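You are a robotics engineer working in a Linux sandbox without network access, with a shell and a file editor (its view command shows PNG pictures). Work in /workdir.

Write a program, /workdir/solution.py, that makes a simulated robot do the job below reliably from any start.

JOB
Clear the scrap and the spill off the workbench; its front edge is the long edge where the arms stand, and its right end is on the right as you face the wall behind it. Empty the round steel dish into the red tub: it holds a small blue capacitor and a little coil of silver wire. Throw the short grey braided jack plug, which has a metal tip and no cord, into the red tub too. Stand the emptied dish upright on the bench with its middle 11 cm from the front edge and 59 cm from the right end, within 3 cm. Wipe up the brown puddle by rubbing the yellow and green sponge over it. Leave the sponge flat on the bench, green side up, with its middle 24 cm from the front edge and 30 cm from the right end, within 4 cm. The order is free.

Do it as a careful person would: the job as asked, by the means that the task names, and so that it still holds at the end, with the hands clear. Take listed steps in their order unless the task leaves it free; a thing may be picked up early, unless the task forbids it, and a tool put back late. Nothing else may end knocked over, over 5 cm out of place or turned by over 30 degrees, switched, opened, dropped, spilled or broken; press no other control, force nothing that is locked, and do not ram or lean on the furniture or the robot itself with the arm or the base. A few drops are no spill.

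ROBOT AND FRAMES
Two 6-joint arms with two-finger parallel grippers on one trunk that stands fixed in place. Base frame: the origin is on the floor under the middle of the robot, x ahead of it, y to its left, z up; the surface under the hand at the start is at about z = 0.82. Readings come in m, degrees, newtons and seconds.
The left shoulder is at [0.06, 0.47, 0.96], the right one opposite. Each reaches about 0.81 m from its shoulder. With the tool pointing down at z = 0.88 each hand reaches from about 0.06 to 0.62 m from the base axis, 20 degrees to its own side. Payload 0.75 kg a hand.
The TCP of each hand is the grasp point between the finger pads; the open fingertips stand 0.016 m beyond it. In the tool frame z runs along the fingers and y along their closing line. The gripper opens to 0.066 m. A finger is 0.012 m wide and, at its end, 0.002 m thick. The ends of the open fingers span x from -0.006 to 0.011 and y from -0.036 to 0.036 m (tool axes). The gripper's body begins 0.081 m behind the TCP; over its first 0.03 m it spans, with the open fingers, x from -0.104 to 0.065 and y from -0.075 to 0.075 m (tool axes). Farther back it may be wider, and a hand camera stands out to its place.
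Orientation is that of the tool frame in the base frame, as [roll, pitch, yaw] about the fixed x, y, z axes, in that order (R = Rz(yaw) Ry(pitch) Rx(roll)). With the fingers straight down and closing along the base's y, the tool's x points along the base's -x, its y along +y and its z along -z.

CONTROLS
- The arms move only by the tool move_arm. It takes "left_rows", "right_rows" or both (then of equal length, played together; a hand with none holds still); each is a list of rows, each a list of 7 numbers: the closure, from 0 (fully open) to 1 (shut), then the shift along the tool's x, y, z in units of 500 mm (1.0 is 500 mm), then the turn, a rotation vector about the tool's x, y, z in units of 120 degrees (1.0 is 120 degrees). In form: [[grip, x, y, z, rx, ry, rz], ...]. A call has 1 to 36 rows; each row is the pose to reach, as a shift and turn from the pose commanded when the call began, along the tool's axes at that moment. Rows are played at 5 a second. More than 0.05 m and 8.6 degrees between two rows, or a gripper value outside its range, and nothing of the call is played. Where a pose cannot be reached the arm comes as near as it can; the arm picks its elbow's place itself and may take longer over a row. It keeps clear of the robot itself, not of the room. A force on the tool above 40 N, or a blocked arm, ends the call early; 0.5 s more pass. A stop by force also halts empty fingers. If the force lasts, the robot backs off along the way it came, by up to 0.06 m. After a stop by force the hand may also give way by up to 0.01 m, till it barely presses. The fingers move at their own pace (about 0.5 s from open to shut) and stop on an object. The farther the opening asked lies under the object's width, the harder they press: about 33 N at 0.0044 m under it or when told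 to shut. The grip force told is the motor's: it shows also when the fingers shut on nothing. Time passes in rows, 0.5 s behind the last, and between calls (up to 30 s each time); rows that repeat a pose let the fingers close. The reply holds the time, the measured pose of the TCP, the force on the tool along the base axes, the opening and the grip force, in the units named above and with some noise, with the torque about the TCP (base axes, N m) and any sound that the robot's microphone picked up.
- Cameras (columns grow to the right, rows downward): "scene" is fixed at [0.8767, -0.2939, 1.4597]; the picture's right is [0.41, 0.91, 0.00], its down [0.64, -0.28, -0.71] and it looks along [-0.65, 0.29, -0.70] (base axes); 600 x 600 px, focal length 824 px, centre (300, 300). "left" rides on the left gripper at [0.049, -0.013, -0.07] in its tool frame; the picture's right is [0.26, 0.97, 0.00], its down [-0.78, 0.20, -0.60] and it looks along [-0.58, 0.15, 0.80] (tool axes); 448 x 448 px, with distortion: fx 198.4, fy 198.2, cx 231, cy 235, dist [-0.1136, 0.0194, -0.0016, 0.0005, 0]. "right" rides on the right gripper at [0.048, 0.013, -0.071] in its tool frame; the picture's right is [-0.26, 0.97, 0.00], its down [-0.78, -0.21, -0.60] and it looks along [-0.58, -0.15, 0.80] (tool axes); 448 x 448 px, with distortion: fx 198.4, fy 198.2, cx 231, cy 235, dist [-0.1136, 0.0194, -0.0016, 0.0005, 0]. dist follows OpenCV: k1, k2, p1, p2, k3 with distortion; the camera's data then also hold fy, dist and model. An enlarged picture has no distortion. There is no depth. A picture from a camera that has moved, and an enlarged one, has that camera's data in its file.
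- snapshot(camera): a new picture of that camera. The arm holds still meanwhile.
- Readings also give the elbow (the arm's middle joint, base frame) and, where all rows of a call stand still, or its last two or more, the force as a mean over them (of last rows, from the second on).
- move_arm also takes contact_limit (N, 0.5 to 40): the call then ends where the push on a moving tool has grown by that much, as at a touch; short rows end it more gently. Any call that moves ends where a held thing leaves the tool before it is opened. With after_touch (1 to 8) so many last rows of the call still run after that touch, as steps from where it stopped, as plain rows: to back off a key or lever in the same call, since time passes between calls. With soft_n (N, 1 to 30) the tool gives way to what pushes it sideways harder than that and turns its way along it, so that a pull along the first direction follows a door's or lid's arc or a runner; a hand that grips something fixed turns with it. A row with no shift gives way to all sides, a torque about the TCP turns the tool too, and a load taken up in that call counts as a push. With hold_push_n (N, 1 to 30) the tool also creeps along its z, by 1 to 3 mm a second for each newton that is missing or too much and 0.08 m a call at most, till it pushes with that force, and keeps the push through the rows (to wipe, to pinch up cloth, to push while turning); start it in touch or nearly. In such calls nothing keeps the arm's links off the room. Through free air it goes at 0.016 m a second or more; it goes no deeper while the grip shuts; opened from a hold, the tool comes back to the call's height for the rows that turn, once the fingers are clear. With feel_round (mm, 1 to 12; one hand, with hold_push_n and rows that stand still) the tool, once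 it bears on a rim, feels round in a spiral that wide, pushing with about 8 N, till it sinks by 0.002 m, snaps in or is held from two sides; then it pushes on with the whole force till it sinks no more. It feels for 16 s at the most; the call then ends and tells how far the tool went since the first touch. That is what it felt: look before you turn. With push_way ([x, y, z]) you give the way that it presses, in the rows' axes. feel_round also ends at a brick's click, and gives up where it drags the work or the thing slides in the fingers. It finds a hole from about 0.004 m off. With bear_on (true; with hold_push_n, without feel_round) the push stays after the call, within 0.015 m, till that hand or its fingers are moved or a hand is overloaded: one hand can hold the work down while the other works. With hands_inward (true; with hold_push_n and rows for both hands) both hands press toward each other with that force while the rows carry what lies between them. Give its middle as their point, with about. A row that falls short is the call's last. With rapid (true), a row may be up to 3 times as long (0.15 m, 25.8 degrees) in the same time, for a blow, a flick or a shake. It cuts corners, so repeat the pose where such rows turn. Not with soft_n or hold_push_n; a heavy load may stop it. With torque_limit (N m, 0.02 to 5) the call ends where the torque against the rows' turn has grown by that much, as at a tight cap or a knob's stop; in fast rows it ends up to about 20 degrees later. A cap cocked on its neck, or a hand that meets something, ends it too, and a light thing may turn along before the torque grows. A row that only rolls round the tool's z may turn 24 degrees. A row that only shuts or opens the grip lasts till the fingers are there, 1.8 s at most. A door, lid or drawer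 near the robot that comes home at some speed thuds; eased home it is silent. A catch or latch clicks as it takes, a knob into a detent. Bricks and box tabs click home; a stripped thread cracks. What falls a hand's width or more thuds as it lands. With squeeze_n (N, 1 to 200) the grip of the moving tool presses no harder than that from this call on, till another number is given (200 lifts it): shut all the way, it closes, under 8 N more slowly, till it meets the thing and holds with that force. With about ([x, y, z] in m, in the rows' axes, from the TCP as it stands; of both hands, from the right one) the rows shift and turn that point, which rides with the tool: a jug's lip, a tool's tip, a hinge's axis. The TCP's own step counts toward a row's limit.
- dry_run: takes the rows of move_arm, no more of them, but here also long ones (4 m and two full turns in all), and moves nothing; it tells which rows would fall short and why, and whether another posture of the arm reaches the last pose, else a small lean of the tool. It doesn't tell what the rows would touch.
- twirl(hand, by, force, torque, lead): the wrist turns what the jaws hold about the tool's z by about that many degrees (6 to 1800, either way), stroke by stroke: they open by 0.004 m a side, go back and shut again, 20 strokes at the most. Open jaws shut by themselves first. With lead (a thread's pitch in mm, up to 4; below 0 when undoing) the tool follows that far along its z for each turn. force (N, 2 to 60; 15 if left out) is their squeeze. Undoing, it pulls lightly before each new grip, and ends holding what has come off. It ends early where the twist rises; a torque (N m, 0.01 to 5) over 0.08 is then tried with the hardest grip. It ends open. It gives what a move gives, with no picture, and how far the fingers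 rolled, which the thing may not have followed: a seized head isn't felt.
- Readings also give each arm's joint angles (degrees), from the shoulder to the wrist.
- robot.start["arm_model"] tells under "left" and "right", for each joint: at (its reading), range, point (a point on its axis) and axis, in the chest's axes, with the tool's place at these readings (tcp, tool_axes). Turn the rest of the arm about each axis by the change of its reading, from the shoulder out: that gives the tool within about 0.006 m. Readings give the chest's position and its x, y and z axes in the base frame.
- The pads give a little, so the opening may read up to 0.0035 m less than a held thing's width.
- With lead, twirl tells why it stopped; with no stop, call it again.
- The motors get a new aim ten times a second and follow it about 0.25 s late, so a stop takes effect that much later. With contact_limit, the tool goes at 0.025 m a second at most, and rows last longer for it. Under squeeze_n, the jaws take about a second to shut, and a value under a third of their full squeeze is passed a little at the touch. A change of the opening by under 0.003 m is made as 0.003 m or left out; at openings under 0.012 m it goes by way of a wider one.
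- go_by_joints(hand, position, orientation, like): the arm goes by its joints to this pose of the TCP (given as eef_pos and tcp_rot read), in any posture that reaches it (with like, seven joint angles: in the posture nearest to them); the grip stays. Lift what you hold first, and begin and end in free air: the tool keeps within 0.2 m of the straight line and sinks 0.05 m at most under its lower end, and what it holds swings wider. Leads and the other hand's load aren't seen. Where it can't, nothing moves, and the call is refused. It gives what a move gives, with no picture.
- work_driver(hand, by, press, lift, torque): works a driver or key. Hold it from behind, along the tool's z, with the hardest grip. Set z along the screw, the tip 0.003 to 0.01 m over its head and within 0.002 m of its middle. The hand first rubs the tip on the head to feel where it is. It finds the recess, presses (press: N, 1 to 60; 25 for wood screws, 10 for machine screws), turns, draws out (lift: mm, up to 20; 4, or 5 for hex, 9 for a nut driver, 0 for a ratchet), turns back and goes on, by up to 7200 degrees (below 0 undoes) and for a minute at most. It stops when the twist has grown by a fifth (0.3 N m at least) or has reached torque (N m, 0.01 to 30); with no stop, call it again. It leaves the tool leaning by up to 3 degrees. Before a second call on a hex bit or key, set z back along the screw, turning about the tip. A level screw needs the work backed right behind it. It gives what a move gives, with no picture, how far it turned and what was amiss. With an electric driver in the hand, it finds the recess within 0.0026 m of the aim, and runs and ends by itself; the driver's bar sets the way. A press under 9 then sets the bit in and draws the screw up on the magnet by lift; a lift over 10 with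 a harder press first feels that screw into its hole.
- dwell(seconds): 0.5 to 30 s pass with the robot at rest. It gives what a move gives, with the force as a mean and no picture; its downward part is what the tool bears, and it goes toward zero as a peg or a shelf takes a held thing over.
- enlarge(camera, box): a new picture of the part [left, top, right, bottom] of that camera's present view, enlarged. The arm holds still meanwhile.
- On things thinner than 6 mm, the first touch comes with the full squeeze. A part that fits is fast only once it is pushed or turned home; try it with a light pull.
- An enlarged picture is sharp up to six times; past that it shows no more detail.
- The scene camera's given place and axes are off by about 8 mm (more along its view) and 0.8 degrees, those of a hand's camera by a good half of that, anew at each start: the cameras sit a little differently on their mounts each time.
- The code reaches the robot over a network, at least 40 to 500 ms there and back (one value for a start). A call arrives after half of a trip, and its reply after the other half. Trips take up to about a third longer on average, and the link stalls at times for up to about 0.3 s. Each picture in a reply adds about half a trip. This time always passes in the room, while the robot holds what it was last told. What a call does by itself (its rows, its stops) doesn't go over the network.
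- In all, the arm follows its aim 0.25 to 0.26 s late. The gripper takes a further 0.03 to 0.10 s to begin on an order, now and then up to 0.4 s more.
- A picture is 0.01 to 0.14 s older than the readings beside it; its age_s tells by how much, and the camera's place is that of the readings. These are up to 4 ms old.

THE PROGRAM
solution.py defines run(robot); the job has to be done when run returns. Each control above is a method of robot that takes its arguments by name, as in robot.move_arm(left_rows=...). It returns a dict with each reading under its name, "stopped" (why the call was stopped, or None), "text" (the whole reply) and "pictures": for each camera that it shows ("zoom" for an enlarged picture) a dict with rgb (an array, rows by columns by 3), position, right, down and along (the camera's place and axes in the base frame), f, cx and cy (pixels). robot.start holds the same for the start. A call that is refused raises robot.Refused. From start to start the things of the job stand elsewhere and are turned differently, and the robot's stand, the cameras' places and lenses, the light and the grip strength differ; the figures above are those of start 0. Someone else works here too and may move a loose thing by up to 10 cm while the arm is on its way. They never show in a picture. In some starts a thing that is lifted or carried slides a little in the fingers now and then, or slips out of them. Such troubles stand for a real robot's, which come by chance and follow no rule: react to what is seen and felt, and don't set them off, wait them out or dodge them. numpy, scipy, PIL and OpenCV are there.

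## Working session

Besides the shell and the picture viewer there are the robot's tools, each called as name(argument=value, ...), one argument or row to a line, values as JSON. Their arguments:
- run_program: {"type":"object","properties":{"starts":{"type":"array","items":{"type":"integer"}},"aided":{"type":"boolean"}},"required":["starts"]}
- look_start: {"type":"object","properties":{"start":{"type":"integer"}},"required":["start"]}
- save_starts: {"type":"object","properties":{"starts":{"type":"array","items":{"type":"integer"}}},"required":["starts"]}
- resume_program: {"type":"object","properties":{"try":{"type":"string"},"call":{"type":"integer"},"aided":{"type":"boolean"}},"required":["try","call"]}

Start 0 reads:
time_s: 0.0
left_eef_pos: [0.2829, 0.066, 1.0603]
left_tcp_rot: [179.3, -0.3, -180.0]
left_force: [0.1, 0.3, -0.4]
left_ft_torque: [0.01, 0.04, 0.03]
left_width: 0.0659
left_gripper_force: 0.0
left_joint angles: [61.1, 21.9, 0.0, 59.7, 0.0, 99.2, 61.0]
left_elbow: [0.141, 0.324, 1.216]
right_eef_pos: [0.2984, -0.1914, 1.088]
right_tcp_rot: [-179.6, -0.3, -179.9]
right_force: [-1.3, -0.1, -0.1]
right_ft_torque: [-0.03, 0.04, 0.02]
right_width: 0.0659
right_gripper_force: 0.0
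right_joint angles: [49.5, 2.0, 0.0, 82.3, 0.0, 96.2, 49.3]
right_elbow: [0.1048, -0.4171, 1.2578]
chest position: [-0.0, -0.0, 0.96]
chest axes: [[1.0, 0.0, 0.0], [0.0, 1.0, 0.0], [0.0, 0.0, 1.0]]
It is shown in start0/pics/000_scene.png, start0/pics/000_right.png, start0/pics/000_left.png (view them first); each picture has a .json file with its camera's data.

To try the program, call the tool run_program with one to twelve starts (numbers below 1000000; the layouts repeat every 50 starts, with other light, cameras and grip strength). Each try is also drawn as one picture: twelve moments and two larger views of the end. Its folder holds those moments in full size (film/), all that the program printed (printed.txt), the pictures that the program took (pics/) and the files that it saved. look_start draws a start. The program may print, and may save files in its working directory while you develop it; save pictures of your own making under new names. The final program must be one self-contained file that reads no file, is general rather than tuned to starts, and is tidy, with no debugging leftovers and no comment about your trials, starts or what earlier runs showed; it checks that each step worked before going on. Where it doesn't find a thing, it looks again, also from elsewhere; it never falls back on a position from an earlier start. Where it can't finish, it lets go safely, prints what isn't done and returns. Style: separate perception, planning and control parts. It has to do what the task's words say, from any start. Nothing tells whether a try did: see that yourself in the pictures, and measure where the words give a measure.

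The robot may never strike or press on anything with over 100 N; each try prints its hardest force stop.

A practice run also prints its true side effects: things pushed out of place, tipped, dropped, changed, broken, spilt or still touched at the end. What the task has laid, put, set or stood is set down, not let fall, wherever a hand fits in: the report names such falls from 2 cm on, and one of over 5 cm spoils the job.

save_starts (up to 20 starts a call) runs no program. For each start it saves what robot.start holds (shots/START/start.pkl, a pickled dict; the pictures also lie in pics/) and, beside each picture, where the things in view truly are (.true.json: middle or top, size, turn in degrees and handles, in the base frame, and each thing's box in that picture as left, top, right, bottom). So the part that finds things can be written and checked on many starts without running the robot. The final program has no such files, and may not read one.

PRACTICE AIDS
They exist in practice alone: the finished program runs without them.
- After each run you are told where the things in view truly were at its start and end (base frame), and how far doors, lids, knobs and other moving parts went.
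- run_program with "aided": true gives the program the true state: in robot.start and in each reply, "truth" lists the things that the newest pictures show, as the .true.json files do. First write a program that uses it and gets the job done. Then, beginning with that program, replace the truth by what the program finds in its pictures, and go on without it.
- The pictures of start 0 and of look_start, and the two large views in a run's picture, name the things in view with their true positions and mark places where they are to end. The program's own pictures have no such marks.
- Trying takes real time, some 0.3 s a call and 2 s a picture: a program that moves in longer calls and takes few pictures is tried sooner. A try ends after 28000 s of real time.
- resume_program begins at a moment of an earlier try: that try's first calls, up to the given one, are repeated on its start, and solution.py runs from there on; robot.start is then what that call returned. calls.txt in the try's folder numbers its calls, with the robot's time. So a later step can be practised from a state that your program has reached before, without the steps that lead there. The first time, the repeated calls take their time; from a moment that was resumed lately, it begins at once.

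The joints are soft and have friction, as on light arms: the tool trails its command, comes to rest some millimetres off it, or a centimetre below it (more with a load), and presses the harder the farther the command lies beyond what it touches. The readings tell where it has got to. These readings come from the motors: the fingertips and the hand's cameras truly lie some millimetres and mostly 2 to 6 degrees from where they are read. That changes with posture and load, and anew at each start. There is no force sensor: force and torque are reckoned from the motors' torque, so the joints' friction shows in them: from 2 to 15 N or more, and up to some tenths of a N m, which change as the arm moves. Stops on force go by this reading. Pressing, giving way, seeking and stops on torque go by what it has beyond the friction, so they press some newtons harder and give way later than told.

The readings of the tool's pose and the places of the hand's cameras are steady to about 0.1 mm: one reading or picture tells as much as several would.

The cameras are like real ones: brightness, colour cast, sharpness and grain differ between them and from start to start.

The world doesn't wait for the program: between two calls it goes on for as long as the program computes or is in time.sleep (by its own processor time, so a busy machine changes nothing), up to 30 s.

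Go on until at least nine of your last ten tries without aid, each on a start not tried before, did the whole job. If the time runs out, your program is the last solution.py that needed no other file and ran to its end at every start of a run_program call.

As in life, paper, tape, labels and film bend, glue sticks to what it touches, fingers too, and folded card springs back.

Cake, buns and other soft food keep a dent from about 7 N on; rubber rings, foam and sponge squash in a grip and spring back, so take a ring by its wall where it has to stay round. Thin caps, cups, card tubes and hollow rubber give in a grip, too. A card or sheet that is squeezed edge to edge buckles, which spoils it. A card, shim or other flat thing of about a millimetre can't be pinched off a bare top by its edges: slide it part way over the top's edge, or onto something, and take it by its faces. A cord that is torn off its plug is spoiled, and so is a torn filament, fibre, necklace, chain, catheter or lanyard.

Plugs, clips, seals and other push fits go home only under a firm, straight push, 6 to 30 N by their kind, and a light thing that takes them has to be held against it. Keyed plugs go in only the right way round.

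```bash
cd /workdir; ls -laR . | head -50; cat start0/pics/*.json; nproc; free -g; python3 -c "import cv2, scipy, numpy; print(cv2.__version__, scipy.__version__, numpy.__version__)"; pip list 2>/dev/null
```

```text
.:
total 16
drwxr-xr-x  4 agent agent 4096 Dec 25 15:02 .
drwxr-xr-x 22 root  root  4096 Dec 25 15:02 ..
drwxr-xr-x  2 agent agent 4096 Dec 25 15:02 pics
drwxr-xr-x  3 agent agent 4096 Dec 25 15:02 start0

./pics:
total 8
drwxr-xr-x 2 agent agent 4096 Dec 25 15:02 .
drwxr-xr-x 4 agent agent 4096 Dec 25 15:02 ..

./start0:
total 12
drwxr-xr-x 3 agent agent 4096 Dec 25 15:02 .
drwxr-xr-x 4 agent agent 4096 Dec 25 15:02 ..
drwxr-xr-x 2 agent agent 4096 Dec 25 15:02 pics

./start0/pics:
total 1148
drwxr-xr-x 2 agent agent   4096 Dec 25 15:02 .
drwxr-xr-x 3 agent agent   4096 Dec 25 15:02 ..
-rw-r--r-- 1 agent agent    276 Jan  1  1970 000_left.json
-rw-r--r-- 1 agent agent 272714 Jan  1  1970 000_left.png
-rw-r--r-- 1 agent agent    279 Jan  1  1970 000_right.json
-rw-r--r-- 1 agent agent 276213 Jan  1  1970 000_right.png
-rw-r--r-- 1 agent agent    195 Jan  1  1970 000_scene.json
-rw-r--r-- 1 agent agent 600601 Jan  1  1970 000_scene.png
{"position": [0.2338, 0.0526, 1.1317], "right": [-0.2552, 0.9668, 0.012], "down": [0.7791, 0.1982, 0.5948], "along": [0.5727, 0.1611, -0.8039], "f": 198.4, "cx": 231.0, "cy": 235.0, "fy": 198.2, "dist": [-0.1136, 0.0194, -0.0016, 0.0005, 0], "model": "radial", "age_s": 0.021}{"position": [0.2502, -0.1781, 1.1588], "right": [0.2541, 0.9672, -0.0089], "down": [0.7787, -0.1992, 0.595], "along": [0.5737, -0.1582, -0.8037], "f": 198.4, "cx": 231.0, "cy": 235.0, "fy": 198.2, "dist": [-0.1136, 0.0194, -0.0016, 0.0005, 0], "model": "radial", "age_s": 0.031}{"position": [0.8767, -0.2939, 1.4597], "right": [0.4057, 0.914, 0.0], "down":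 [0.6399, -0.284, -0.714], "along": [-0.6526, 0.2896, -0.7001], "f": 824.2, "cx": 300.0, "cy": 300.0, "age_s": 0.042}2
               total        used        free      shared  buff/cache   available
Mem:               3           0           3           0           0           3
Swap:              0           0           0
4.12.0 1.16.1 2.3.5
```

View /workdir/start0/pics/000_scene.png

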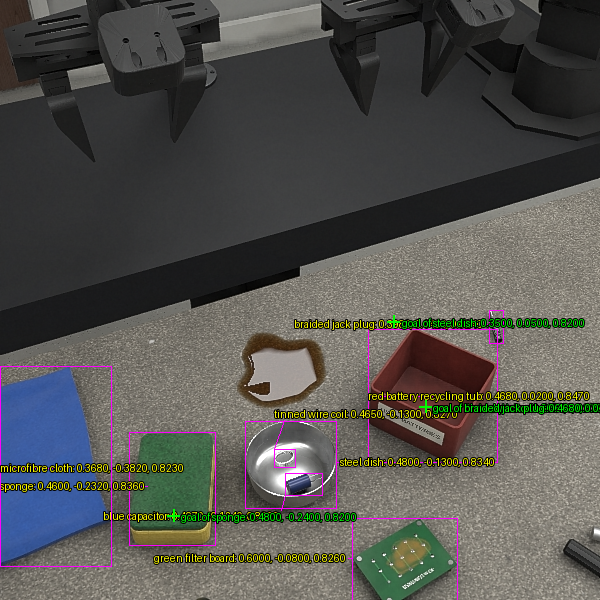

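View /workdir/start0/pics/000_right.png

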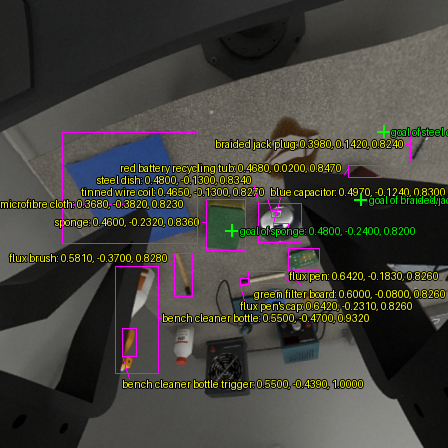

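View /workdir/start0/pics/000_left.png

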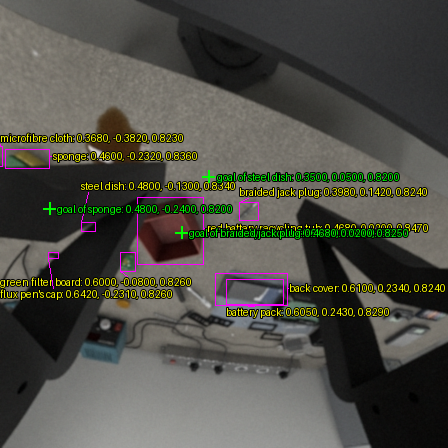

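save_starts(
  starts=[0,1,2,3,4,5,6,7,8,9,10,11,12,13,14,15,16,17,18,19],
)

```text
shots/0: start.pkl, pics/000_scene.true.json, pics/000_right.true.json, pics/000_left.true.json
shots/1: start.pkl, pics/000_scene.true.json, pics/000_right.true.json, pics/000_left.true.json
shots/2: start.pkl, pics/000_scene.true.json, pics/000_right.true.json, pics/000_left.true.json
shots/3: start.pkl, pics/000_scene.true.json, pics/000_right.true.json, pics/000_left.true.json
shots/4: start.pkl, pics/000_scene.true.json, pics/000_right.true.json, pics/000_left.true.json
shots/5: start.pkl, pics/000_scene.true.json, pics/000_right.true.json, pics/000_left.true.json
shots/6: start.pkl, pics/000_scene.true.json, pics/000_right.true.json, pics/000_left.true.json
shots/7: start.pkl, pics/000_scene.true.json, pics/000_right.true.json, pics/000_left.true.json
shots/8: start.pkl, pics/000_scene.true.json, pics/000_right.true.json, pics/000_left.true.json
shots/9: start.pkl, pics/000_scene.true.json, pics/000_right.true.json, pics/000_left.true.json
shots/10: start.pkl, pics/000_scene.true.json, pics/000_right.true.json, pics/000_left.true.json
shots/11: start.pkl, pics/000_scene.true.json, pics/000_right.true.json, pics/000_left.true.json
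shots/12: start.pkl, pics/000_scene.true.json, pics/000_right.true.json, pics/000_left.true.json
shots/13: start.pkl, pics/000_scene.true.json, pics/000_right.true.json, pics/000_left.true.json
shots/14: start.pkl, pics/000_scene.true.json, pics/000_right.true.json, pics/000_left.true.json
shots/15: start.pkl, pics/000_scene.true.json, pics/000_right.true.json, pics/000_left.true.json
shots/16: start.pkl, pics/000_scene.true.json, pics/000_right.true.json, pics/000_left.true.json
shots/17: start.pkl, pics/000_scene.true.json, pics/000_right.true.json, pics/000_left.true.json
shots/18: start.pkl, pics/000_scene.true.json, pics/000_right.true.json, pics/000_left.true.json
shots/19: start.pkl, pics/000_scene.true.json, pics/000_right.true.json, pics/000_left.true.json
```

```bash
cd /workdir; ls -R shots/0; cat shots/0/pics/*scene*.true.json
```

```text
shots/0:
pics
start.pkl

shots/0/pics:
000_left.json
000_left.png
000_left.true.json
000_right.json
000_right.png
000_right.true.json
000_scene.json
000_scene.png
000_scene.true.json
{"time_s": 0.0, "things": [{"name": "blue capacitor", "centre": [0.497, -0.124, 0.83], "size": [0.032, 0.013, 0.012], "yaw": -90.0, "tilt": 0, "foot_top_z": [0.824, 0.836], "box": [285, 473, 322, 495]}, {"name": "red battery recycling tub", "centre": [0.468, 0.02, 0.847], "size": [0.09, 0.09, 0.055], "yaw": 34.0, "tilt": 0, "foot_top_z": [0.82, 0.875], "box": [368, 329, 497, 462]}, {"name": "tinned wire coil", "centre": [0.465, -0.13, 0.827], "size": [0.02, 0.014, 0.006], "yaw": -90.0, "tilt": 0, "foot_top_z": [0.824, 0.83], "box": [274, 449, 295, 467]}, {"name": "braided jack plug", "centre": [0.398, 0.142, 0.824], "size": [0.044, 0.007, 0.007], "yaw": 158.0, "tilt": 0, "foot_top_z": [0.82, 0.827], "box": [489, 310, 503, 343]}, {"name": "steel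 dish", "centre": [0.48, -0.13, 0.834], "size": [0.08, 0.078, 0.029], "yaw": -90.0, "tilt": 0, "foot_top_z": [0.82, 0.849], "box": [245, 421, 336, 508]}, {"name": "sponge", "centre": [0.46, -0.232, 0.836], "corners": [[0.513, -0.222, 0.823], [0.43, -0.187, 0.823], [0.407, -0.242, 0.823], [0.489, -0.277, 0.837]], "top_z": 0.852, "box": [129, 432, 215, 545]}, {"name": "microfibre cloth", "centre": [0.368, -0.382, 0.823], "corners": [[0.461, -0.291, 0.823], [0.275, -0.284, 0.823], [0.269, -0.47, 0.823], [0.455, -0.477, 0.823]], "top_z": 0.825, "own_corners": [[0.275, -0.284, 0.823], [0.269, -0.47, 0.823], [0.455, -0.477, 0.823], [0.461, -0.291, 0.823]], "lies_open": 1.0, "box": [0, 366, 111, 566]}, {"name": "bench cleaner bottle trigger", "centre": [0.55, -0.439, 1.0], "handles": [[0.55, -0.433, 0.995]], "moves": "turns", "axis": [-1.0, 0.0, 0.0], "pivot": [0.55, -0.444, 1.023], "now": -0.0, "shut_open": [0.0, 20.0]}, {"name": "green filter board", "centre": [0.6, -0.08, 0.826], "size": [0.07, 0.05, 0.012], "yaw": -82.0, "tilt": 0, "foot_top_z": [0.82, 0.832], "box": [352, 518, 457, 600]}, {"name": "bench cleaner bottle", "centre": [0.55, -0.47, 0.932], "size": [0.099, 0.052, 0.225], "yaw": -90.0, "tilt": 0, "foot_top_z": [0.82, 1.045]}, {"name": "flux pen", "centre": [0.642, -0.183, 0.826], "size": [0.011, 0.011, 0.107], "yaw": 0.0, "tilt": 90, "foot_top_z": [0.82, 0.832]}, {"name": "battery pack", "centre": [0.605, 0.243, 0.829], "size": [0.128, 0.066, 0.011], "yaw": -89.0, "tilt": 0, "foot_top_z": [0.824, 0.835]}, {"name": "flux pen's cap", "centre": [0.642, -0.231, 0.826], "size": [0.012, 0.012, 0.021], "yaw": 0.0, "tilt": 90, "foot_top_z": [0.82, 0.832]}, {"name": "back cover", "centre": [0.61, 0.234, 0.824], "size": [0.158, 0.085, 0.006], "yaw": -89.0, "tilt": 0, "foot_top_z":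 [0.821, 0.827]}, {"name": "flux brush", "centre": [0.581, -0.37, 0.828], "size": [0.142, 0.014, 0.017], "yaw": -10.0, "tilt": 180, "foot_top_z": [0.82, 0.837]}]}
```

save_starts(
  starts=[20,21,22,23,24,25,26,27,28,29],
)

```text
shots/20: start.pkl, pics/000_scene.true.json, pics/000_right.true.json, pics/000_left.true.json
shots/21: start.pkl, pics/000_scene.true.json, pics/000_right.true.json, pics/000_left.true.json
shots/22: start.pkl, pics/000_scene.true.json, pics/000_right.true.json, pics/000_left.true.json
shots/23: start.pkl, pics/000_scene.true.json, pics/000_right.true.json, pics/000_left.true.json
shots/24: start.pkl, pics/000_scene.true.json, pics/000_right.true.json, pics/000_left.true.json
shots/25: start.pkl, pics/000_scene.true.json, pics/000_right.true.json, pics/000_left.true.json
shots/26: start.pkl, pics/000_scene.true.json, pics/000_right.true.json, pics/000_left.true.json
shots/27: start.pkl, pics/000_scene.true.json, pics/000_right.true.json, pics/000_left.true.json
shots/28: start.pkl, pics/000_scene.true.json, pics/000_right.true.json, pics/000_left.true.json
shots/29: start.pkl, pics/000_scene.true.json, pics/000_right.true.json, pics/000_left.true.json
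```

```bash
cd /workdir; mkdir -p dev; cat > dev/mont.py <<'E'
import sys, cv2, numpy as np
def mont(files, cols, out, size=None):
    ims=[cv2.imread(f) if isinstance(f,str) else f for f in files]
    if size: ims=[cv2.resize(i,(size,size),interpolation=cv2.INTER_AREA if i.shape[0]>size else cv2.INTER_CUBIC) for i in ims]
    while len(ims)%cols: ims.append(np.zeros_like(ims[0]))
    cv2.imwrite(out,np.vstack([np.hstack(ims[i:i+cols]) for i in range(0,len(ims),cols)]))
if __name__=='__main__':
    mont(sys.argv[4:],int(sys.argv[2]),sys.argv[1],int(sys.argv[3]))
E
python3 dev/mont.py dev/m1.png 4 450 $(for i in $(seq 0 11); do echo shots/$i/pics/000_scene.png; done)
python3 - <<'E'
import pickle
s=pickle.load(open('shots/0/start.pkl','rb'))
for k,v in s.items():
    if k=='pictures':
        for c,p in v.items(): print(c,{a:(b if a!='rgb' else b.shape) for a,b in p.items()})
    else: print(k,v)
E
```

```text
stopped None
text time_s: 0.0
left_eef_pos: [0.2829, 0.066, 1.0603]
left_tcp_rot: [179.3, -0.3, -180.0]
left_force: [0.1, 0.3, -0.4]
left_ft_torque: [0.01, 0.04, 0.03]
left_width: 0.0659
left_gripper_force: 0.0
left_joint angles: [61.1, 21.9, 0.0, 59.7, 0.0, 99.2, 61.0]
left_elbow: [0.141, 0.324, 1.216]
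right_eef_pos: [0.2984, -0.1914, 1.088]
right_tcp_rot: [-179.6, -0.3, -179.9]
right_force: [-1.3, -0.1, -0.1]
right_ft_torque: [-0.03, 0.04, 0.02]
right_width: 0.0659
right_gripper_force: 0.0
right_joint angles: [49.5, 2.0, 0.0, 82.3, 0.0, 96.2, 49.3]
right_elbow: [0.1048, -0.4171, 1.2578]
chest position: [-0.0, -0.0, 0.96]
chest axes: [[1.0, 0.0, 0.0], [0.0, 1.0, 0.0], [0.0, 0.0, 1.0]]
time_s 0.0
left_eef_pos [0.2829, 0.066, 1.0603]
left_tcp_rot [179.3, -0.3, -180.0]
left_force [0.1, 0.3, -0.4]
left_ft_torque [0.01, 0.04, 0.03]
left_width 0.0659
left_gripper_force 0.0
left_joint angles [61.1, 21.9, 0.0, 59.7, 0.0, 99.2, 61.0]
left_elbow [0.141, 0.324, 1.216]
right_eef_pos [0.2984, -0.1914, 1.088]
right_tcp_rot [-179.6, -0.3, -179.9]
right_force [-1.3, -0.1, -0.1]
right_ft_torque [-0.03, 0.04, 0.02]
right_width 0.0659
right_gripper_force 0.0
right_joint angles [49.5, 2.0, 0.0, 82.3, 0.0, 96.2, 49.3]
right_elbow [0.1048, -0.4171, 1.2578]
chest position [-0.0, -0.0, 0.96]
chest axes [[1.0, 0.0, 0.0], [0.0, 1.0, 0.0], [0.0, 0.0, 1.0]]
scene {'position': array([ 0.8767, -0.2939,  1.4597]), 'right': array([0.4057, 0.914 , 0.    ]), 'down': array([ 0.6399, -0.284 , -0.714 ]), 'along': array([-0.6526,  0.2896, -0.7001]), 'f': 824.2, 'cx': 300.0, 'cy': 300.0, 'age_s': 0.042, 'rgb': (600, 600, 3)}
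right {'position': array([ 0.2502, -0.1781,  1.1588]), 'right': array([ 0.2541,  0.9672, -0.0089]), 'down': array([ 0.7787, -0.1992,  0.595 ]), 'along': array([ 0.5737, -0.1582, -0.8037]), 'f': 198.4, 'cx': 231.0, 'cy': 235.0, 'fy': 198.2, 'dist': array([-0.1136,  0.0194, -0.0016,  0.0005,  0.    ]), 'model': 'radial', 'age_s': 0.031, 'rgb': (448, 448, 3)}
left {'position': array([0.2338, 0.0526, 1.1317]), 'right': array([-0.2552,  0.9668,  0.012 ]), 'down': array([0.7791, 0.1982, 0.5948]), 'along': array([ 0.5727,  0.1611, -0.8039]), 'f': 198.4, 'cx': 231.0, 'cy': 235.0, 'fy': 198.2, 'dist': array([-0.1136,  0.0194, -0.0016,  0.0005,  0.    ]), 'model': 'radial', 'age_s': 0.021, 'rgb': (448, 448, 3)}
arm_model {'left': {'at': [61.14, 21.91, 0.0, 59.67, 0.01, 99.21, 61.04], 'range': [[-175.0, 175.0], [-104.0, 70.0], [0.0, 0.0], [2.0, 178.0], [-175.0, 175.0], [-105.0, 126.0], [-175.0, 175.0]], 'point': [[0.06, 0.47, -0.048], [0.06, 0.47, 0.0], [0.06, 0.47, 0.0], [0.1407, 0.3236, 0.2561], [0.2362, 0.1503, 0.2854], [0.284, 0.0637, 0.3], [0.2832, 0.0649, 0.1953]], 'axis': [[0.0, 0.0, -1.0], [0.8758, 0.4827, 0.0], [0.0, 0.0, 0.0], [0.8758, 0.4827, 0.0], [-0.4775, 0.8664, -0.1463], [0.8758, 0.4827, -0.0002], [0.0069, -0.0121, 0.9999]], 'slides': [False, False, False, False, False, False, False], 'tcp': [0.2827, 0.0661, 0.1003], 'tool_axes': [[-1.0, 0.0009, 0.0061], [0.0009, 0.9999, 0.0121], [-0.0061, 0.0121, -0.9999]]}, 'right': {'at': [49.48, 1.98, 0.0, 82.3, 0.0, 96.24, 49.34], 'range': [[-175.0, 175.0], [-104.0, 70.0], [0.0, 0.0], [2.0, 178.0], [-175.0, 175.0], [-105.0, 126.0], [-175.0, 175.0]], 'point': [[0.06, -0.47, -0.0481], [0.06, -0.47, 0.0], [0.06, -0.47, 0.0], [0.1054, -0.4169, 0.2978], [0.2347, -0.2656, 0.3177], [0.2994, -0.19, 0.3277], [0.2988, -0.1907, 0.2229]],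 'axis': [[0.0, 0.0, 1.0], [-0.7601, 0.6498, 0.0], [0.0, 0.0, 0.0], [-0.7601, 0.6498, 0.0], [0.6465, 0.7563, 0.0997], [-0.7601, 0.6498, -0.0001], [-0.0058, -0.0069, -1.0]], 'slides': [False, False, False, False, False, False, False], 'tcp': [0.2983, -0.1913, 0.1279], 'tool_axes': [[-1.0, -0.0016, 0.0051], [-0.0016, 1.0, -0.0069], [-0.0051, -0.0069, -1.0]]}}
```

View /workdir/dev/m1.png

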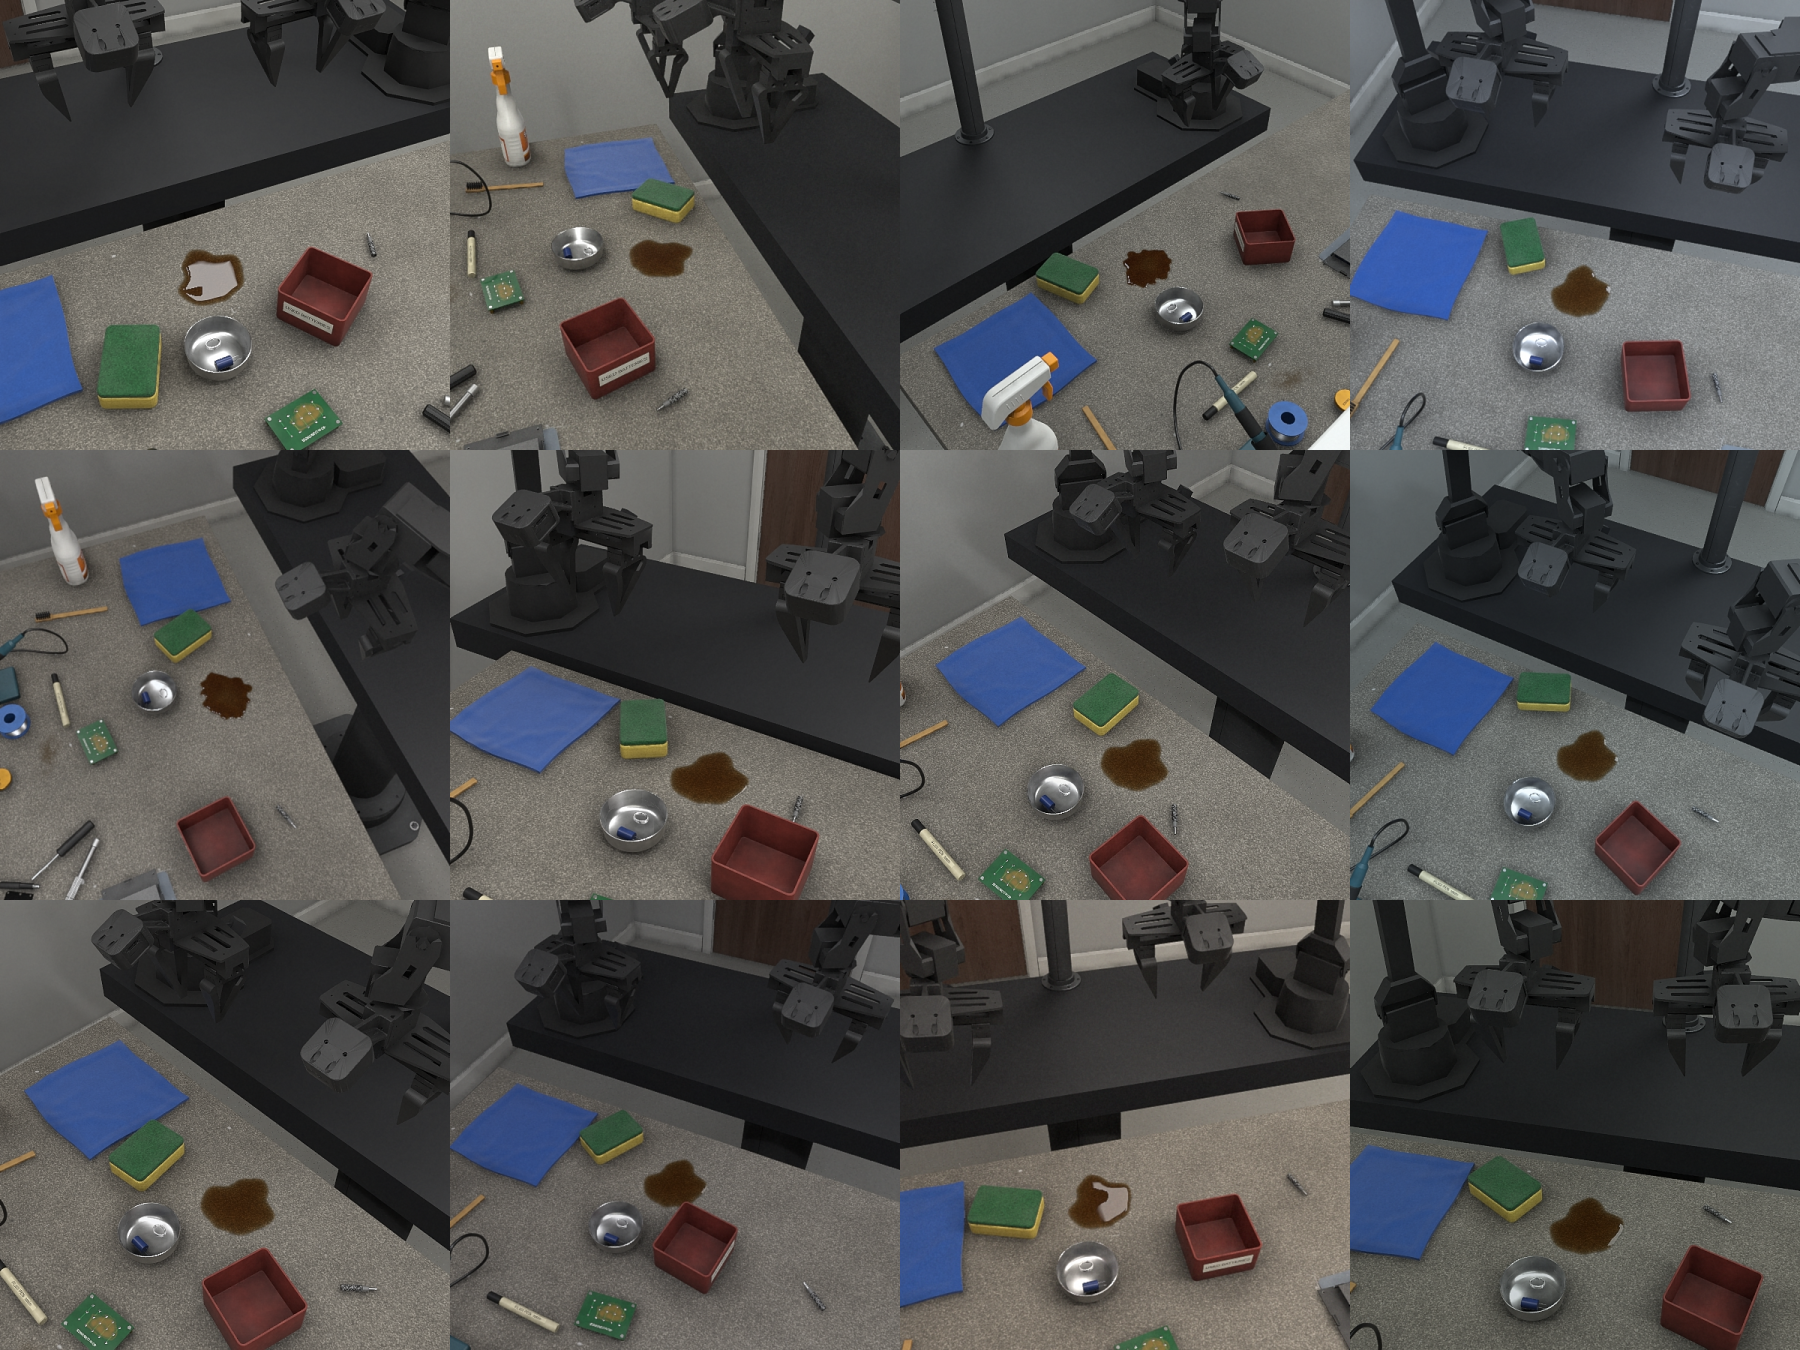

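```bash
cd /workdir; cat > dev/truth.py <<'E'
import json,pickle,numpy as np
def truth(i):
    d={}
    for c in ('left','right','scene'):
        for t in json.load(open(f'/workdir/shots/{i}/pics/000_{c}.true.json'))['things']:
            d[t['name']]=t
    return d
def start(i): return pickle.load(open(f'/workdir/shots/{i}/start.pkl','rb'))
E
python3 - <<'E'
import sys; sys.path.insert(0,'dev')
from truth import *
names=set()
for i in range(30):
    d=truth(i); names|=set(d)
    s=start(i)
    def f(n):
        t=d.get(n)
        if not t: return 'NA'
        return '%6.3f %6.3f %5s'%(t['centre'][0],t['centre'][1],t.get('yaw',''))
    c=np.array(d['sponge']['corners']); e=c[1]-c[0]; e2=c[2]-c[1]
    if np.linalg.norm(e2)>np.linalg.norm(e): e=e2
    print(i,'| tub',f('red battery recycling tub'),'| plug',f('braided jack plug'),'| dish',f('steel dish'),'| sp',f('sponge'),'%4.0f'%(np.degrees(np.arctan2(e[1],e[0]))%180),'| cloth',f('microfibre cloth'),'| bot',f('bench cleaner bottle'), d['steel dish']['foot_top_z'])
print(names)
for i in range(30):
    s=start(i); p=s['pictures']['scene']
    print(i,p['position'],p['along'],p['f'],s['left_eef_pos'],s['left_tcp_rot'],s['right_eef_pos'],s['right_tcp_rot'],s['chest position'], s['arm_model']['left']['point'][1], s['pictures']['left']['f'])
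E
```

```text
0 | tub  0.468  0.020  34.0 | plug  0.398  0.142 158.0 | dish  0.480 -0.130 -90.0 | sp  0.460 -0.232        157 | cloth  0.368 -0.382       | bot  0.550 -0.470 -90.0 [0.82, 0.849]
1 | tub  0.475  0.138 -165.0 | plug  0.418  0.220  21.0 | dish  0.480 -0.080 -90.0 | sp  0.316 -0.168        135 | cloth  0.368 -0.332       | bot  0.550 -0.420 -90.0 [0.82, 0.849]
2 | tub  0.468  0.204 -37.0 | plug  0.327  0.277 -163.0 | dish  0.480 -0.030 -90.0 | sp  0.299 -0.122         20 | cloth NA | bot  0.550 -0.370 -90.0 [0.82, 0.849]
3 | tub  0.487  0.050 -165.0 | plug  0.474  0.151  19.0 | dish  0.480 -0.130 -90.0 | sp  0.299 -0.210         27 | cloth  0.368 -0.382       | bot  0.550 -0.470 -90.0 [0.82, 0.849]
4 | tub  0.518  0.202  96.0 | plug  0.400  0.204 108.0 | dish  0.530 -0.080 -90.0 | sp  0.443 -0.181         21 | cloth NA | bot  0.600 -0.420 -90.0 [0.82, 0.849]
5 | tub  0.420  0.130 -90.0 | plug  0.310  0.132   7.0 | dish  0.430 -0.030 -90.0 | sp  0.278 -0.110         32 | cloth  0.318 -0.282       | bot  0.500 -0.370 -90.0 [0.82, 0.849]
6 | tub  0.535  0.132  -5.0 | plug  0.440  0.114  42.0 | dish  0.530 -0.030 -90.0 | sp  0.365 -0.094          3 | cloth  0.418 -0.282       | bot NA [0.82, 0.849]
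7 | tub  0.472  0.095 -109.0 | plug  0.367  0.172  85.0 | dish  0.480 -0.080 -90.0 | sp  0.283 -0.163        114 | cloth  0.368 -0.332       | bot NA [0.82, 0.849]
8 | tub  0.457  0.082 -103.0 | plug  0.340  0.151 134.0 | dish  0.480 -0.080 -90.0 | sp  0.400 -0.183          8 | cloth  0.368 -0.332       | bot  0.550 -0.420 -90.0 [0.82, 0.849]
9 | tub  0.517 -0.008 173.0 | plug  0.505  0.166 -127.0 | dish  0.530 -0.130 -90.0 | sp  0.373 -0.227        151 | cloth  0.418 -0.382       | bot  0.600 -0.470 -90.0 [0.82, 0.849]
10 | tub  0.525  0.097  89.0 | plug  0.452  0.258  13.0 | dish  0.530 -0.080 -90.0 | sp  0.407 -0.174         70 | cloth  0.418 -0.332       | bot  0.600 -0.420 -90.0 [0.82, 0.849]
11 | tub  0.459  0.079 -108.0 | plug  0.303  0.086  59.0 | dish  0.480 -0.130 -90.0 | sp  0.326 -0.217         61 | cloth  0.368 -0.382       | bot  0.550 -0.470 -90.0 [0.82, 0.849]
12 | tub  0.538  0.048 -14.0 | plug  0.428  0.104 -116.0 | dish  0.530 -0.080 -90.0 | sp  0.423 -0.184        177 | cloth  0.418 -0.332       | bot  0.600 -0.420 -90.0 [0.82, 0.849]
13 | tub  0.478  0.078  -6.0 | plug  0.344  0.286 115.0 | dish  0.480 -0.030 -90.0 | sp  0.302 -0.122        141 | cloth  0.368 -0.282       | bot  0.550 -0.370 -90.0 [0.82, 0.849]
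14 | tub  0.462  0.154 -175.0 | plug  0.351  0.160 -103.0 | dish  0.530 -0.130 -90.0 | sp  0.383 -0.220        162 | cloth  0.418 -0.382       | bot NA [0.82, 0.849]
15 | tub  0.424  0.068 122.0 | plug  0.353  0.274 116.0 | dish  0.430 -0.080 -90.0 | sp  0.273 -0.173         29 | cloth  0.318 -0.332       | bot  0.500 -0.420 -90.0 [0.82, 0.849]
16 | tub  0.485  0.081 -164.0 | plug  0.450  0.305  28.0 | dish  0.480 -0.080 -90.0 | sp  0.347 -0.173        173 | cloth  0.368 -0.332       | bot  0.550 -0.420 -90.0 [0.82, 0.849]
17 | tub  0.482  0.142  85.0 | plug  0.381  0.078 -51.0 | dish  0.480 -0.080 -90.0 | sp  0.322 -0.167         29 | cloth  0.368 -0.332       | bot  0.550 -0.420 -90.0 [0.82, 0.849]
18 | tub  0.477  0.067  28.0 | plug  0.459  0.236 122.0 | dish  0.480 -0.080 -90.0 | sp  0.363 -0.168         84 | cloth  0.368 -0.332       | bot  0.550 -0.420 -90.0 [0.82, 0.849]
19 | tub  0.472  0.260  93.0 | plug  0.384  0.329  57.0 | dish  0.480 -0.030 -90.0 | sp  0.306 -0.122         10 | cloth  0.368 -0.282       | bot  0.550 -0.370 -90.0 [0.82, 0.849]
20 | tub  0.460  0.042  -1.0 | plug  0.480  0.263 -113.0 | dish  0.480 -0.130 -90.0 | sp  0.315 -0.240        174 | cloth  0.368 -0.382       | bot  0.550 -0.470 -90.0 [0.82, 0.849]
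21 | tub  0.469  0.050  70.0 | plug  0.350  0.227 -136.0 | dish  0.480 -0.080 -90.0 | sp  0.338 -0.169         25 | cloth  0.368 -0.332       | bot NA [0.82, 0.849]
22 | tub  0.423 -0.030 179.0 | plug  0.409  0.182  11.0 | dish  0.430 -0.130 -90.0 | sp  0.353 -0.241          1 | cloth  0.318 -0.382       | bot  0.500 -0.470 -90.0 [0.82, 0.849]
23 | tub  0.532 -0.014 -148.0 | plug  0.458  0.218 -50.0 | dish  0.530 -0.130 -90.0 | sp  0.328 -0.188         79 | cloth  0.418 -0.382       | bot NA [0.82, 0.849]
24 | tub  0.530  0.157 -57.0 | plug  0.367  0.203 -146.0 | dish  0.530 -0.030 -90.0 | sp  0.499 -0.133         24 | cloth NA | bot  0.600 -0.370 -90.0 [0.82, 0.849]
25 | tub  0.482  0.034 173.0 | plug  0.402  0.272  33.0 | dish  0.480 -0.080 -90.0 | sp  0.347 -0.164        179 | cloth  0.368 -0.332       | bot NA [0.82, 0.849]
26 | tub  0.478  0.068  68.0 | plug  0.404  0.303   7.0 | dish  0.480 -0.080 -90.0 | sp  0.300 -0.171        105 | cloth  0.368 -0.332       | bot  0.550 -0.420 -90.0 [0.82, 0.849]
27 | tub  0.467  0.121  29.0 | plug  0.407  0.329 143.0 | dish  0.480 -0.030 -90.0 | sp  0.300 -0.120        107 | cloth NA | bot  0.550 -0.370 -90.0 [0.82, 0.849]
28 | tub  0.425  0.056 -95.0 | plug  0.320  0.274  82.0 | dish  0.430 -0.080 -90.0 | sp  0.334 -0.176         82 | cloth  0.318 -0.332       | bot  0.500 -0.420 -90.0 [0.82, 0.849]
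29 | tub  0.480  0.065 -143.0 | plug  0.348  0.284 -79.0 | dish  0.480 -0.080 -90.0 | sp  0.281 -0.158         12 | cloth  0.368 -0.332       | bot NA [0.82, 0.849]
{'precision screwdriver', "soldering iron's cord", 'soldering iron', 'braided jack plug', 'battery pack', 'back cover', 'bench cleaner bottle', 'green filter board', 'tinned wire coil', 'flux brush', 'workbench front strip', "flux pen's cap", 'solder reel', 'blue capacitor', 'microfibre cloth', 'red battery recycling tub', 'sponge', 'open radio', 'small hex driver', 'steel dish', 'flux pen', 'bench cleaner bottle trigger'}
0 [ 0.8767 -0.2939  1.4597] [-0.6526  0.2896 -0.7001] 824.2 [0.2829, 0.066, 1.0603] [179.3, -0.3, -180.0] [0.2984, -0.1914, 1.088] [-179.6, -0.3, -179.9] [-0.0, -0.0, 0.96] [0.06, 0.47, 0.0] 198.4
1 [0.5215 0.5921 1.386 ] [-0.2293 -0.7638 -0.6033] 727.8 [0.2758, 0.0904, 1.1054] [179.4, -0.3, 180.0] [0.3168, -0.1582, 1.0611] [-179.4, -0.4, -179.9] [-0.0002, -0.0, 0.96] [0.06, 0.47, 0.0] 198.4
2 [ 0.9185 -0.5538  1.6209] [-0.5716  0.5033 -0.648 ] 824.2 [0.3116, 0.1677, 1.061] [179.4, -0.4, -180.0] [0.3451, -0.6969, 1.0467] [178.9, -1.7, -180.0] [0.0002, -0.0001, 0.96] [0.06, 0.47, 0.0] 198.4
3 [ 0.7586 -0.0045  1.5828] [-0.5799 -0.1287 -0.8044] 674.6 [0.2793, 0.0786, 1.0603] [179.4, -0.5, 179.9] [0.2893, -0.2054, 1.139] [-179.6, -0.3, -179.9] [0.0001, -0.0, 0.9599] [0.06, 0.47, 0.0] 198.4
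4 [0.5689 0.3959 1.6679] [-0.1874 -0.4758 -0.8593] 712.5 [0.2778, 0.0853, 1.1069] [179.4, -0.3, 179.9] [0.318, -0.7265, 1.0484] [178.6, -1.4, 179.9] [-0.0001, 0.0001, 0.96] [0.06, 0.47, 0.0] 198.4
5 [0.81   0.2425 1.3638] [-0.7212 -0.395  -0.5691] 770.9 [0.3215, 0.1485, 1.0607] [179.4, -0.5, 179.9] [0.3245, -0.1422, 1.0612] [-179.4, -0.4, -180.0] [0.0, 0.0001, 0.9599] [0.06, 0.47, 0.0] 198.4
6 [0.7539 0.3153 1.5085] [-0.491  -0.4679 -0.7348] 723.9 [0.2696, 0.1077, 1.1103] [179.4, -0.3, -180.0] [0.2706, -0.1048, 1.0609] [-179.3, -0.2, -179.9] [0.0, 0.0001, 0.96] [0.06, 0.47, 0.0] 198.4
7 [0.7176 0.1163 1.5747] [-0.5345 -0.2632 -0.8031] 657.3 [0.3267, 0.136, 1.0609] [179.5, -0.4, 180.0] [0.2669, -0.114, 1.0867] [-179.4, -0.4, -179.9] [0.0001, -0.0, 0.9598] [0.06, 0.47, 0.0] 198.4
8 [0.6977 0.2706 1.5095] [-0.4714 -0.4822 -0.7385] 800.9 [0.2804, 0.0755, 1.0599] [179.2, -0.3, 179.9] [0.3075, -0.1759, 1.0616] [-179.5, -0.3, -180.0] [0.0002, 0.0001, 0.9601] [0.06, 0.47, 0.0] 198.4
9 [0.8676 0.1197 1.5049] [-0.6262 -0.2901 -0.7237] 687.1 [0.2835, 0.0631, 1.0601] [179.4, -0.4, 180.0] [0.3381, -0.2468, 1.0613] [-179.5, -0.5, -179.9] [0.0, 0.0, 0.9602] [0.06, 0.47, 0.0] 198.4
10 [ 0.9024 -0.1212  1.4738] [-0.6863  0.1634 -0.7088] 735.3 [0.271, 0.1024, 1.0857] [179.5, -0.4, 180.0] [0.3589, -0.2139, 1.0615] [-179.7, -0.6, -179.9] [-0.0001, 0.0003, 0.9601] [0.06, 0.47, 0.0] 198.4
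11 [0.8673 0.0197 1.4246] [-0.7474 -0.1688 -0.6426] 747.1 [0.287, 0.0434, 1.0603] [179.3, -0.3, 180.0] [0.3102, -0.1705, 1.0617] [-179.5, -0.4, -179.9] [-0.0, -0.0001, 0.9599] [0.06, 0.47, 0.0] 198.4
12 [0.9015 0.2527 1.3544] [-0.7108 -0.434  -0.5534] 775.7 [0.2707, 0.1059, 1.091] [179.5, -0.3, 179.9] [0.3046, -0.1819, 1.1082] [-179.5, -0.4, -180.0] [-0.0, -0.0001, 0.9601] [0.06, 0.47, 0.0] 198.4
13 [ 0.463  -0.5167  1.4587] [-0.2532  0.6325 -0.732 ] 609.6 [0.271, 0.1031, 1.0616] [179.4, -0.3, 180.0] [0.27, -0.1058, 1.0613] [-179.4, -0.2, -179.9] [0.0001, 0.0, 0.96] [0.06, 0.47, 0.0] 198.4
14 [0.6203 0.3599 1.5619] [-0.2832 -0.5468 -0.7879] 702.2 [0.2767, 0.087, 1.0605] [179.4, -0.4, -180.0] [0.294, -0.198, 1.0948] [-179.5, -0.3, -179.9] [-0.0001, 0.0, 0.9601] [0.06, 0.47, 0.0] 198.4
15 [ 0.8448 -0.0727  1.459 ] [-0.7374  0.1141 -0.6657] 707.1 [0.278, 0.0846, 1.0606] [179.5, -0.4, 179.9] [0.2691, -0.1079, 1.0611] [-179.4, -0.4, -179.9] [-0.0001, -0.0001, 0.96] [0.06, 0.47, 0.0] 198.4
16 [0.7636 0.1934 1.601 ] [-0.5281 -0.2617 -0.8079] 655.4 [0.2803, 0.0756, 1.0605] [179.4, -0.3, 179.9] [0.321, -0.1487, 1.0619] [-179.7, -0.5, -179.9] [0.0, 0.0001, 0.96] [0.06, 0.47, 0.0] 198.4
17 [0.6018 0.3723 1.5273] [-0.3122 -0.5591 -0.768 ] 685.9 [0.3236, 0.1445, 1.0608] [179.4, -0.4, 179.9] [0.3276, -0.1354, 1.0612] [-179.5, -0.4, 180.0] [-0.0, 0.0, 0.9601] [0.06, 0.47, 0.0] 198.4
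18 [ 0.7854 -0.2322  1.5208] [-0.5499  0.2907 -0.783 ] 760.9 [0.2781, 0.0829, 1.0606] [179.4, -0.3, 179.9] [0.3021, -0.1856, 1.132] [-179.6, -0.4, 180.0] [-0.0001, -0.0, 0.9601] [0.06, 0.47, 0.0] 198.4
19 [0.6357 0.5974 1.4851] [-0.3111 -0.6659 -0.6781] 664.1 [0.3471, 0.2348, 1.0617] [179.6, -0.3, 180.0] [0.2738, -0.0964, 1.0605] [-179.3, -0.4, -180.0] [-0.0, -0.0001, 0.96] [0.06, 0.47, 0.0] 198.4
20 [0.9098 0.0134 1.5055] [-0.7076 -0.0435 -0.7053] 633.1 [0.2867, 0.0456, 1.0598] [179.4, -0.4, 179.9] [0.3002, -0.1884, 1.1121] [-179.7, -0.3, -179.9] [-0.0001, -0.0, 0.9603] [0.06, 0.47, 0.0] 198.4
21 [0.664  0.3128 1.5601] [-0.407  -0.4779 -0.7785] 713.2 [0.3226, 0.1459, 1.061] [179.5, -0.4, 179.9] [0.2635, -0.1218, 1.1198] [-179.5, -0.3, -179.9] [0.0002, -0.0001, 0.9599] [0.06, 0.47, 0.0] 198.4
22 [0.7408 0.0021 1.5742] [-0.5945 -0.1051 -0.7972] 759.1 [0.2885, 0.0304, 1.0593] [179.2, -0.3, 180.0] [0.35, -0.2289, 1.0612] [-179.5, -0.5, -179.9] [0.0, 0.0001, 0.96] [0.06, 0.47, 0.0] 198.4
23 [0.894  0.2844 1.4422] [-0.6328 -0.4507 -0.6296] 725.9 [0.2824, 0.065, 1.0601] [179.2, -0.4, 179.9] [0.2931, -0.1991, 1.1343] [-179.7, -0.4, 180.0] [0.0, -0.0002, 0.96] [0.06, 0.47, 0.0] 198.4
24 [ 0.8712 -0.802   1.585 ] [-0.4231  0.7044 -0.5699] 824.2 [0.3114, 0.1694, 1.1038] [179.5, -0.4, 179.9] [0.3358, -0.7076, 1.0482] [178.5, -1.7, -180.0] [-0.0001, -0.0001, 0.9599] [0.06, 0.47, 0.0] 198.4
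25 [ 0.8364 -0.3196  1.3951] [-0.6639  0.404  -0.6293] 752.9 [0.2722, 0.1007, 1.0612] [179.5, -0.3, 179.9] [0.2692, -0.1069, 1.1107] [-179.4, -0.2, 180.0] [-0.0001, -0.0001, 0.96] [0.06, 0.47, 0.0] 198.4
26 [0.973  0.1113 1.3571] [-0.8462 -0.127  -0.5175] 628.7 [0.2729, 0.0992, 1.0913] [179.2, -0.4, 180.0] [0.3226, -0.1461, 1.0612] [-179.4, -0.4, -180.0] [-0.0, 0.0, 0.9599] [0.06, 0.47, 0.0] 198.4
27 [ 0.6074 -0.6935  1.773 ] [-0.3085  0.5997 -0.7384] 824.2 [0.2631, 0.123, 1.1109] [179.4, -0.3, 179.9] [0.3426, -0.6994, 1.0476] [178.7, -1.8, 179.9] [0.0, -0.0, 0.9601] [0.06, 0.47, 0.0] 198.4
28 [0.6456 0.2746 1.5916] [-0.4431 -0.3908 -0.8068] 702.5 [0.2793, 0.0802, 1.0826] [179.3, -0.3, 180.0] [0.3234, -0.144, 1.0618] [-179.7, -0.4, -179.9] [0.0002, 0.0001, 0.96] [0.06, 0.47, 0.0] 198.4
29 [0.9138 0.0082 1.4566] [-0.7382 -0.0036 -0.6745] 683.6 [0.3195, 0.1524, 1.0608] [179.5, -0.5, 179.9] [0.2665, -0.1151, 1.0991] [-179.4, -0.3, -179.9] [-0.0, -0.0001, 0.9601] [0.06, 0.47, 0.0] 198.4
```

look_start(
  start=4,
)

```text
time_s: 0.0
left_eef_pos: [0.2778, 0.0853, 1.1069]
left_tcp_rot: [179.4, -0.3, 179.9]
left_force: [0.6, 0.3, 0.4]
left_ft_torque: [-0.02, 0.01, -0.01]
left_width: 0.0661
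left_gripper_force: 0.0
left_joint angles: [60.5, 19.5, 0.0, 54.3, 0.0, 106.8, 60.4]
left_elbow: [0.137, 0.334, 1.223]
right_eef_pos: [0.318, -0.7265, 1.0484]
right_tcp_rot: [178.6, -1.4, 179.9]
right_force: [0.6, 0.2, 0.5]
right_ft_torque: [0.05, 0.1, 0.04]
right_width: 0.0661
right_gripper_force: 0.1
right_joint angles: [-44.8, 2.2, 0.0, 89.6, 0.0, 90.3, -44.8]
right_elbow: [0.1099, -0.5198, 1.2582]
chest position: [-0.0001, 0.0001, 0.96]
chest axes: [[1.0, -0.0002, 0.0], [0.0002, 1.0, 0.0], [0.0, 0.0, 1.0]]
pictures: runs/003_start4/pics/000_scene.png, runs/003_start4/pics/000_right.png, runs/003_start4/pics/000_left.png
```

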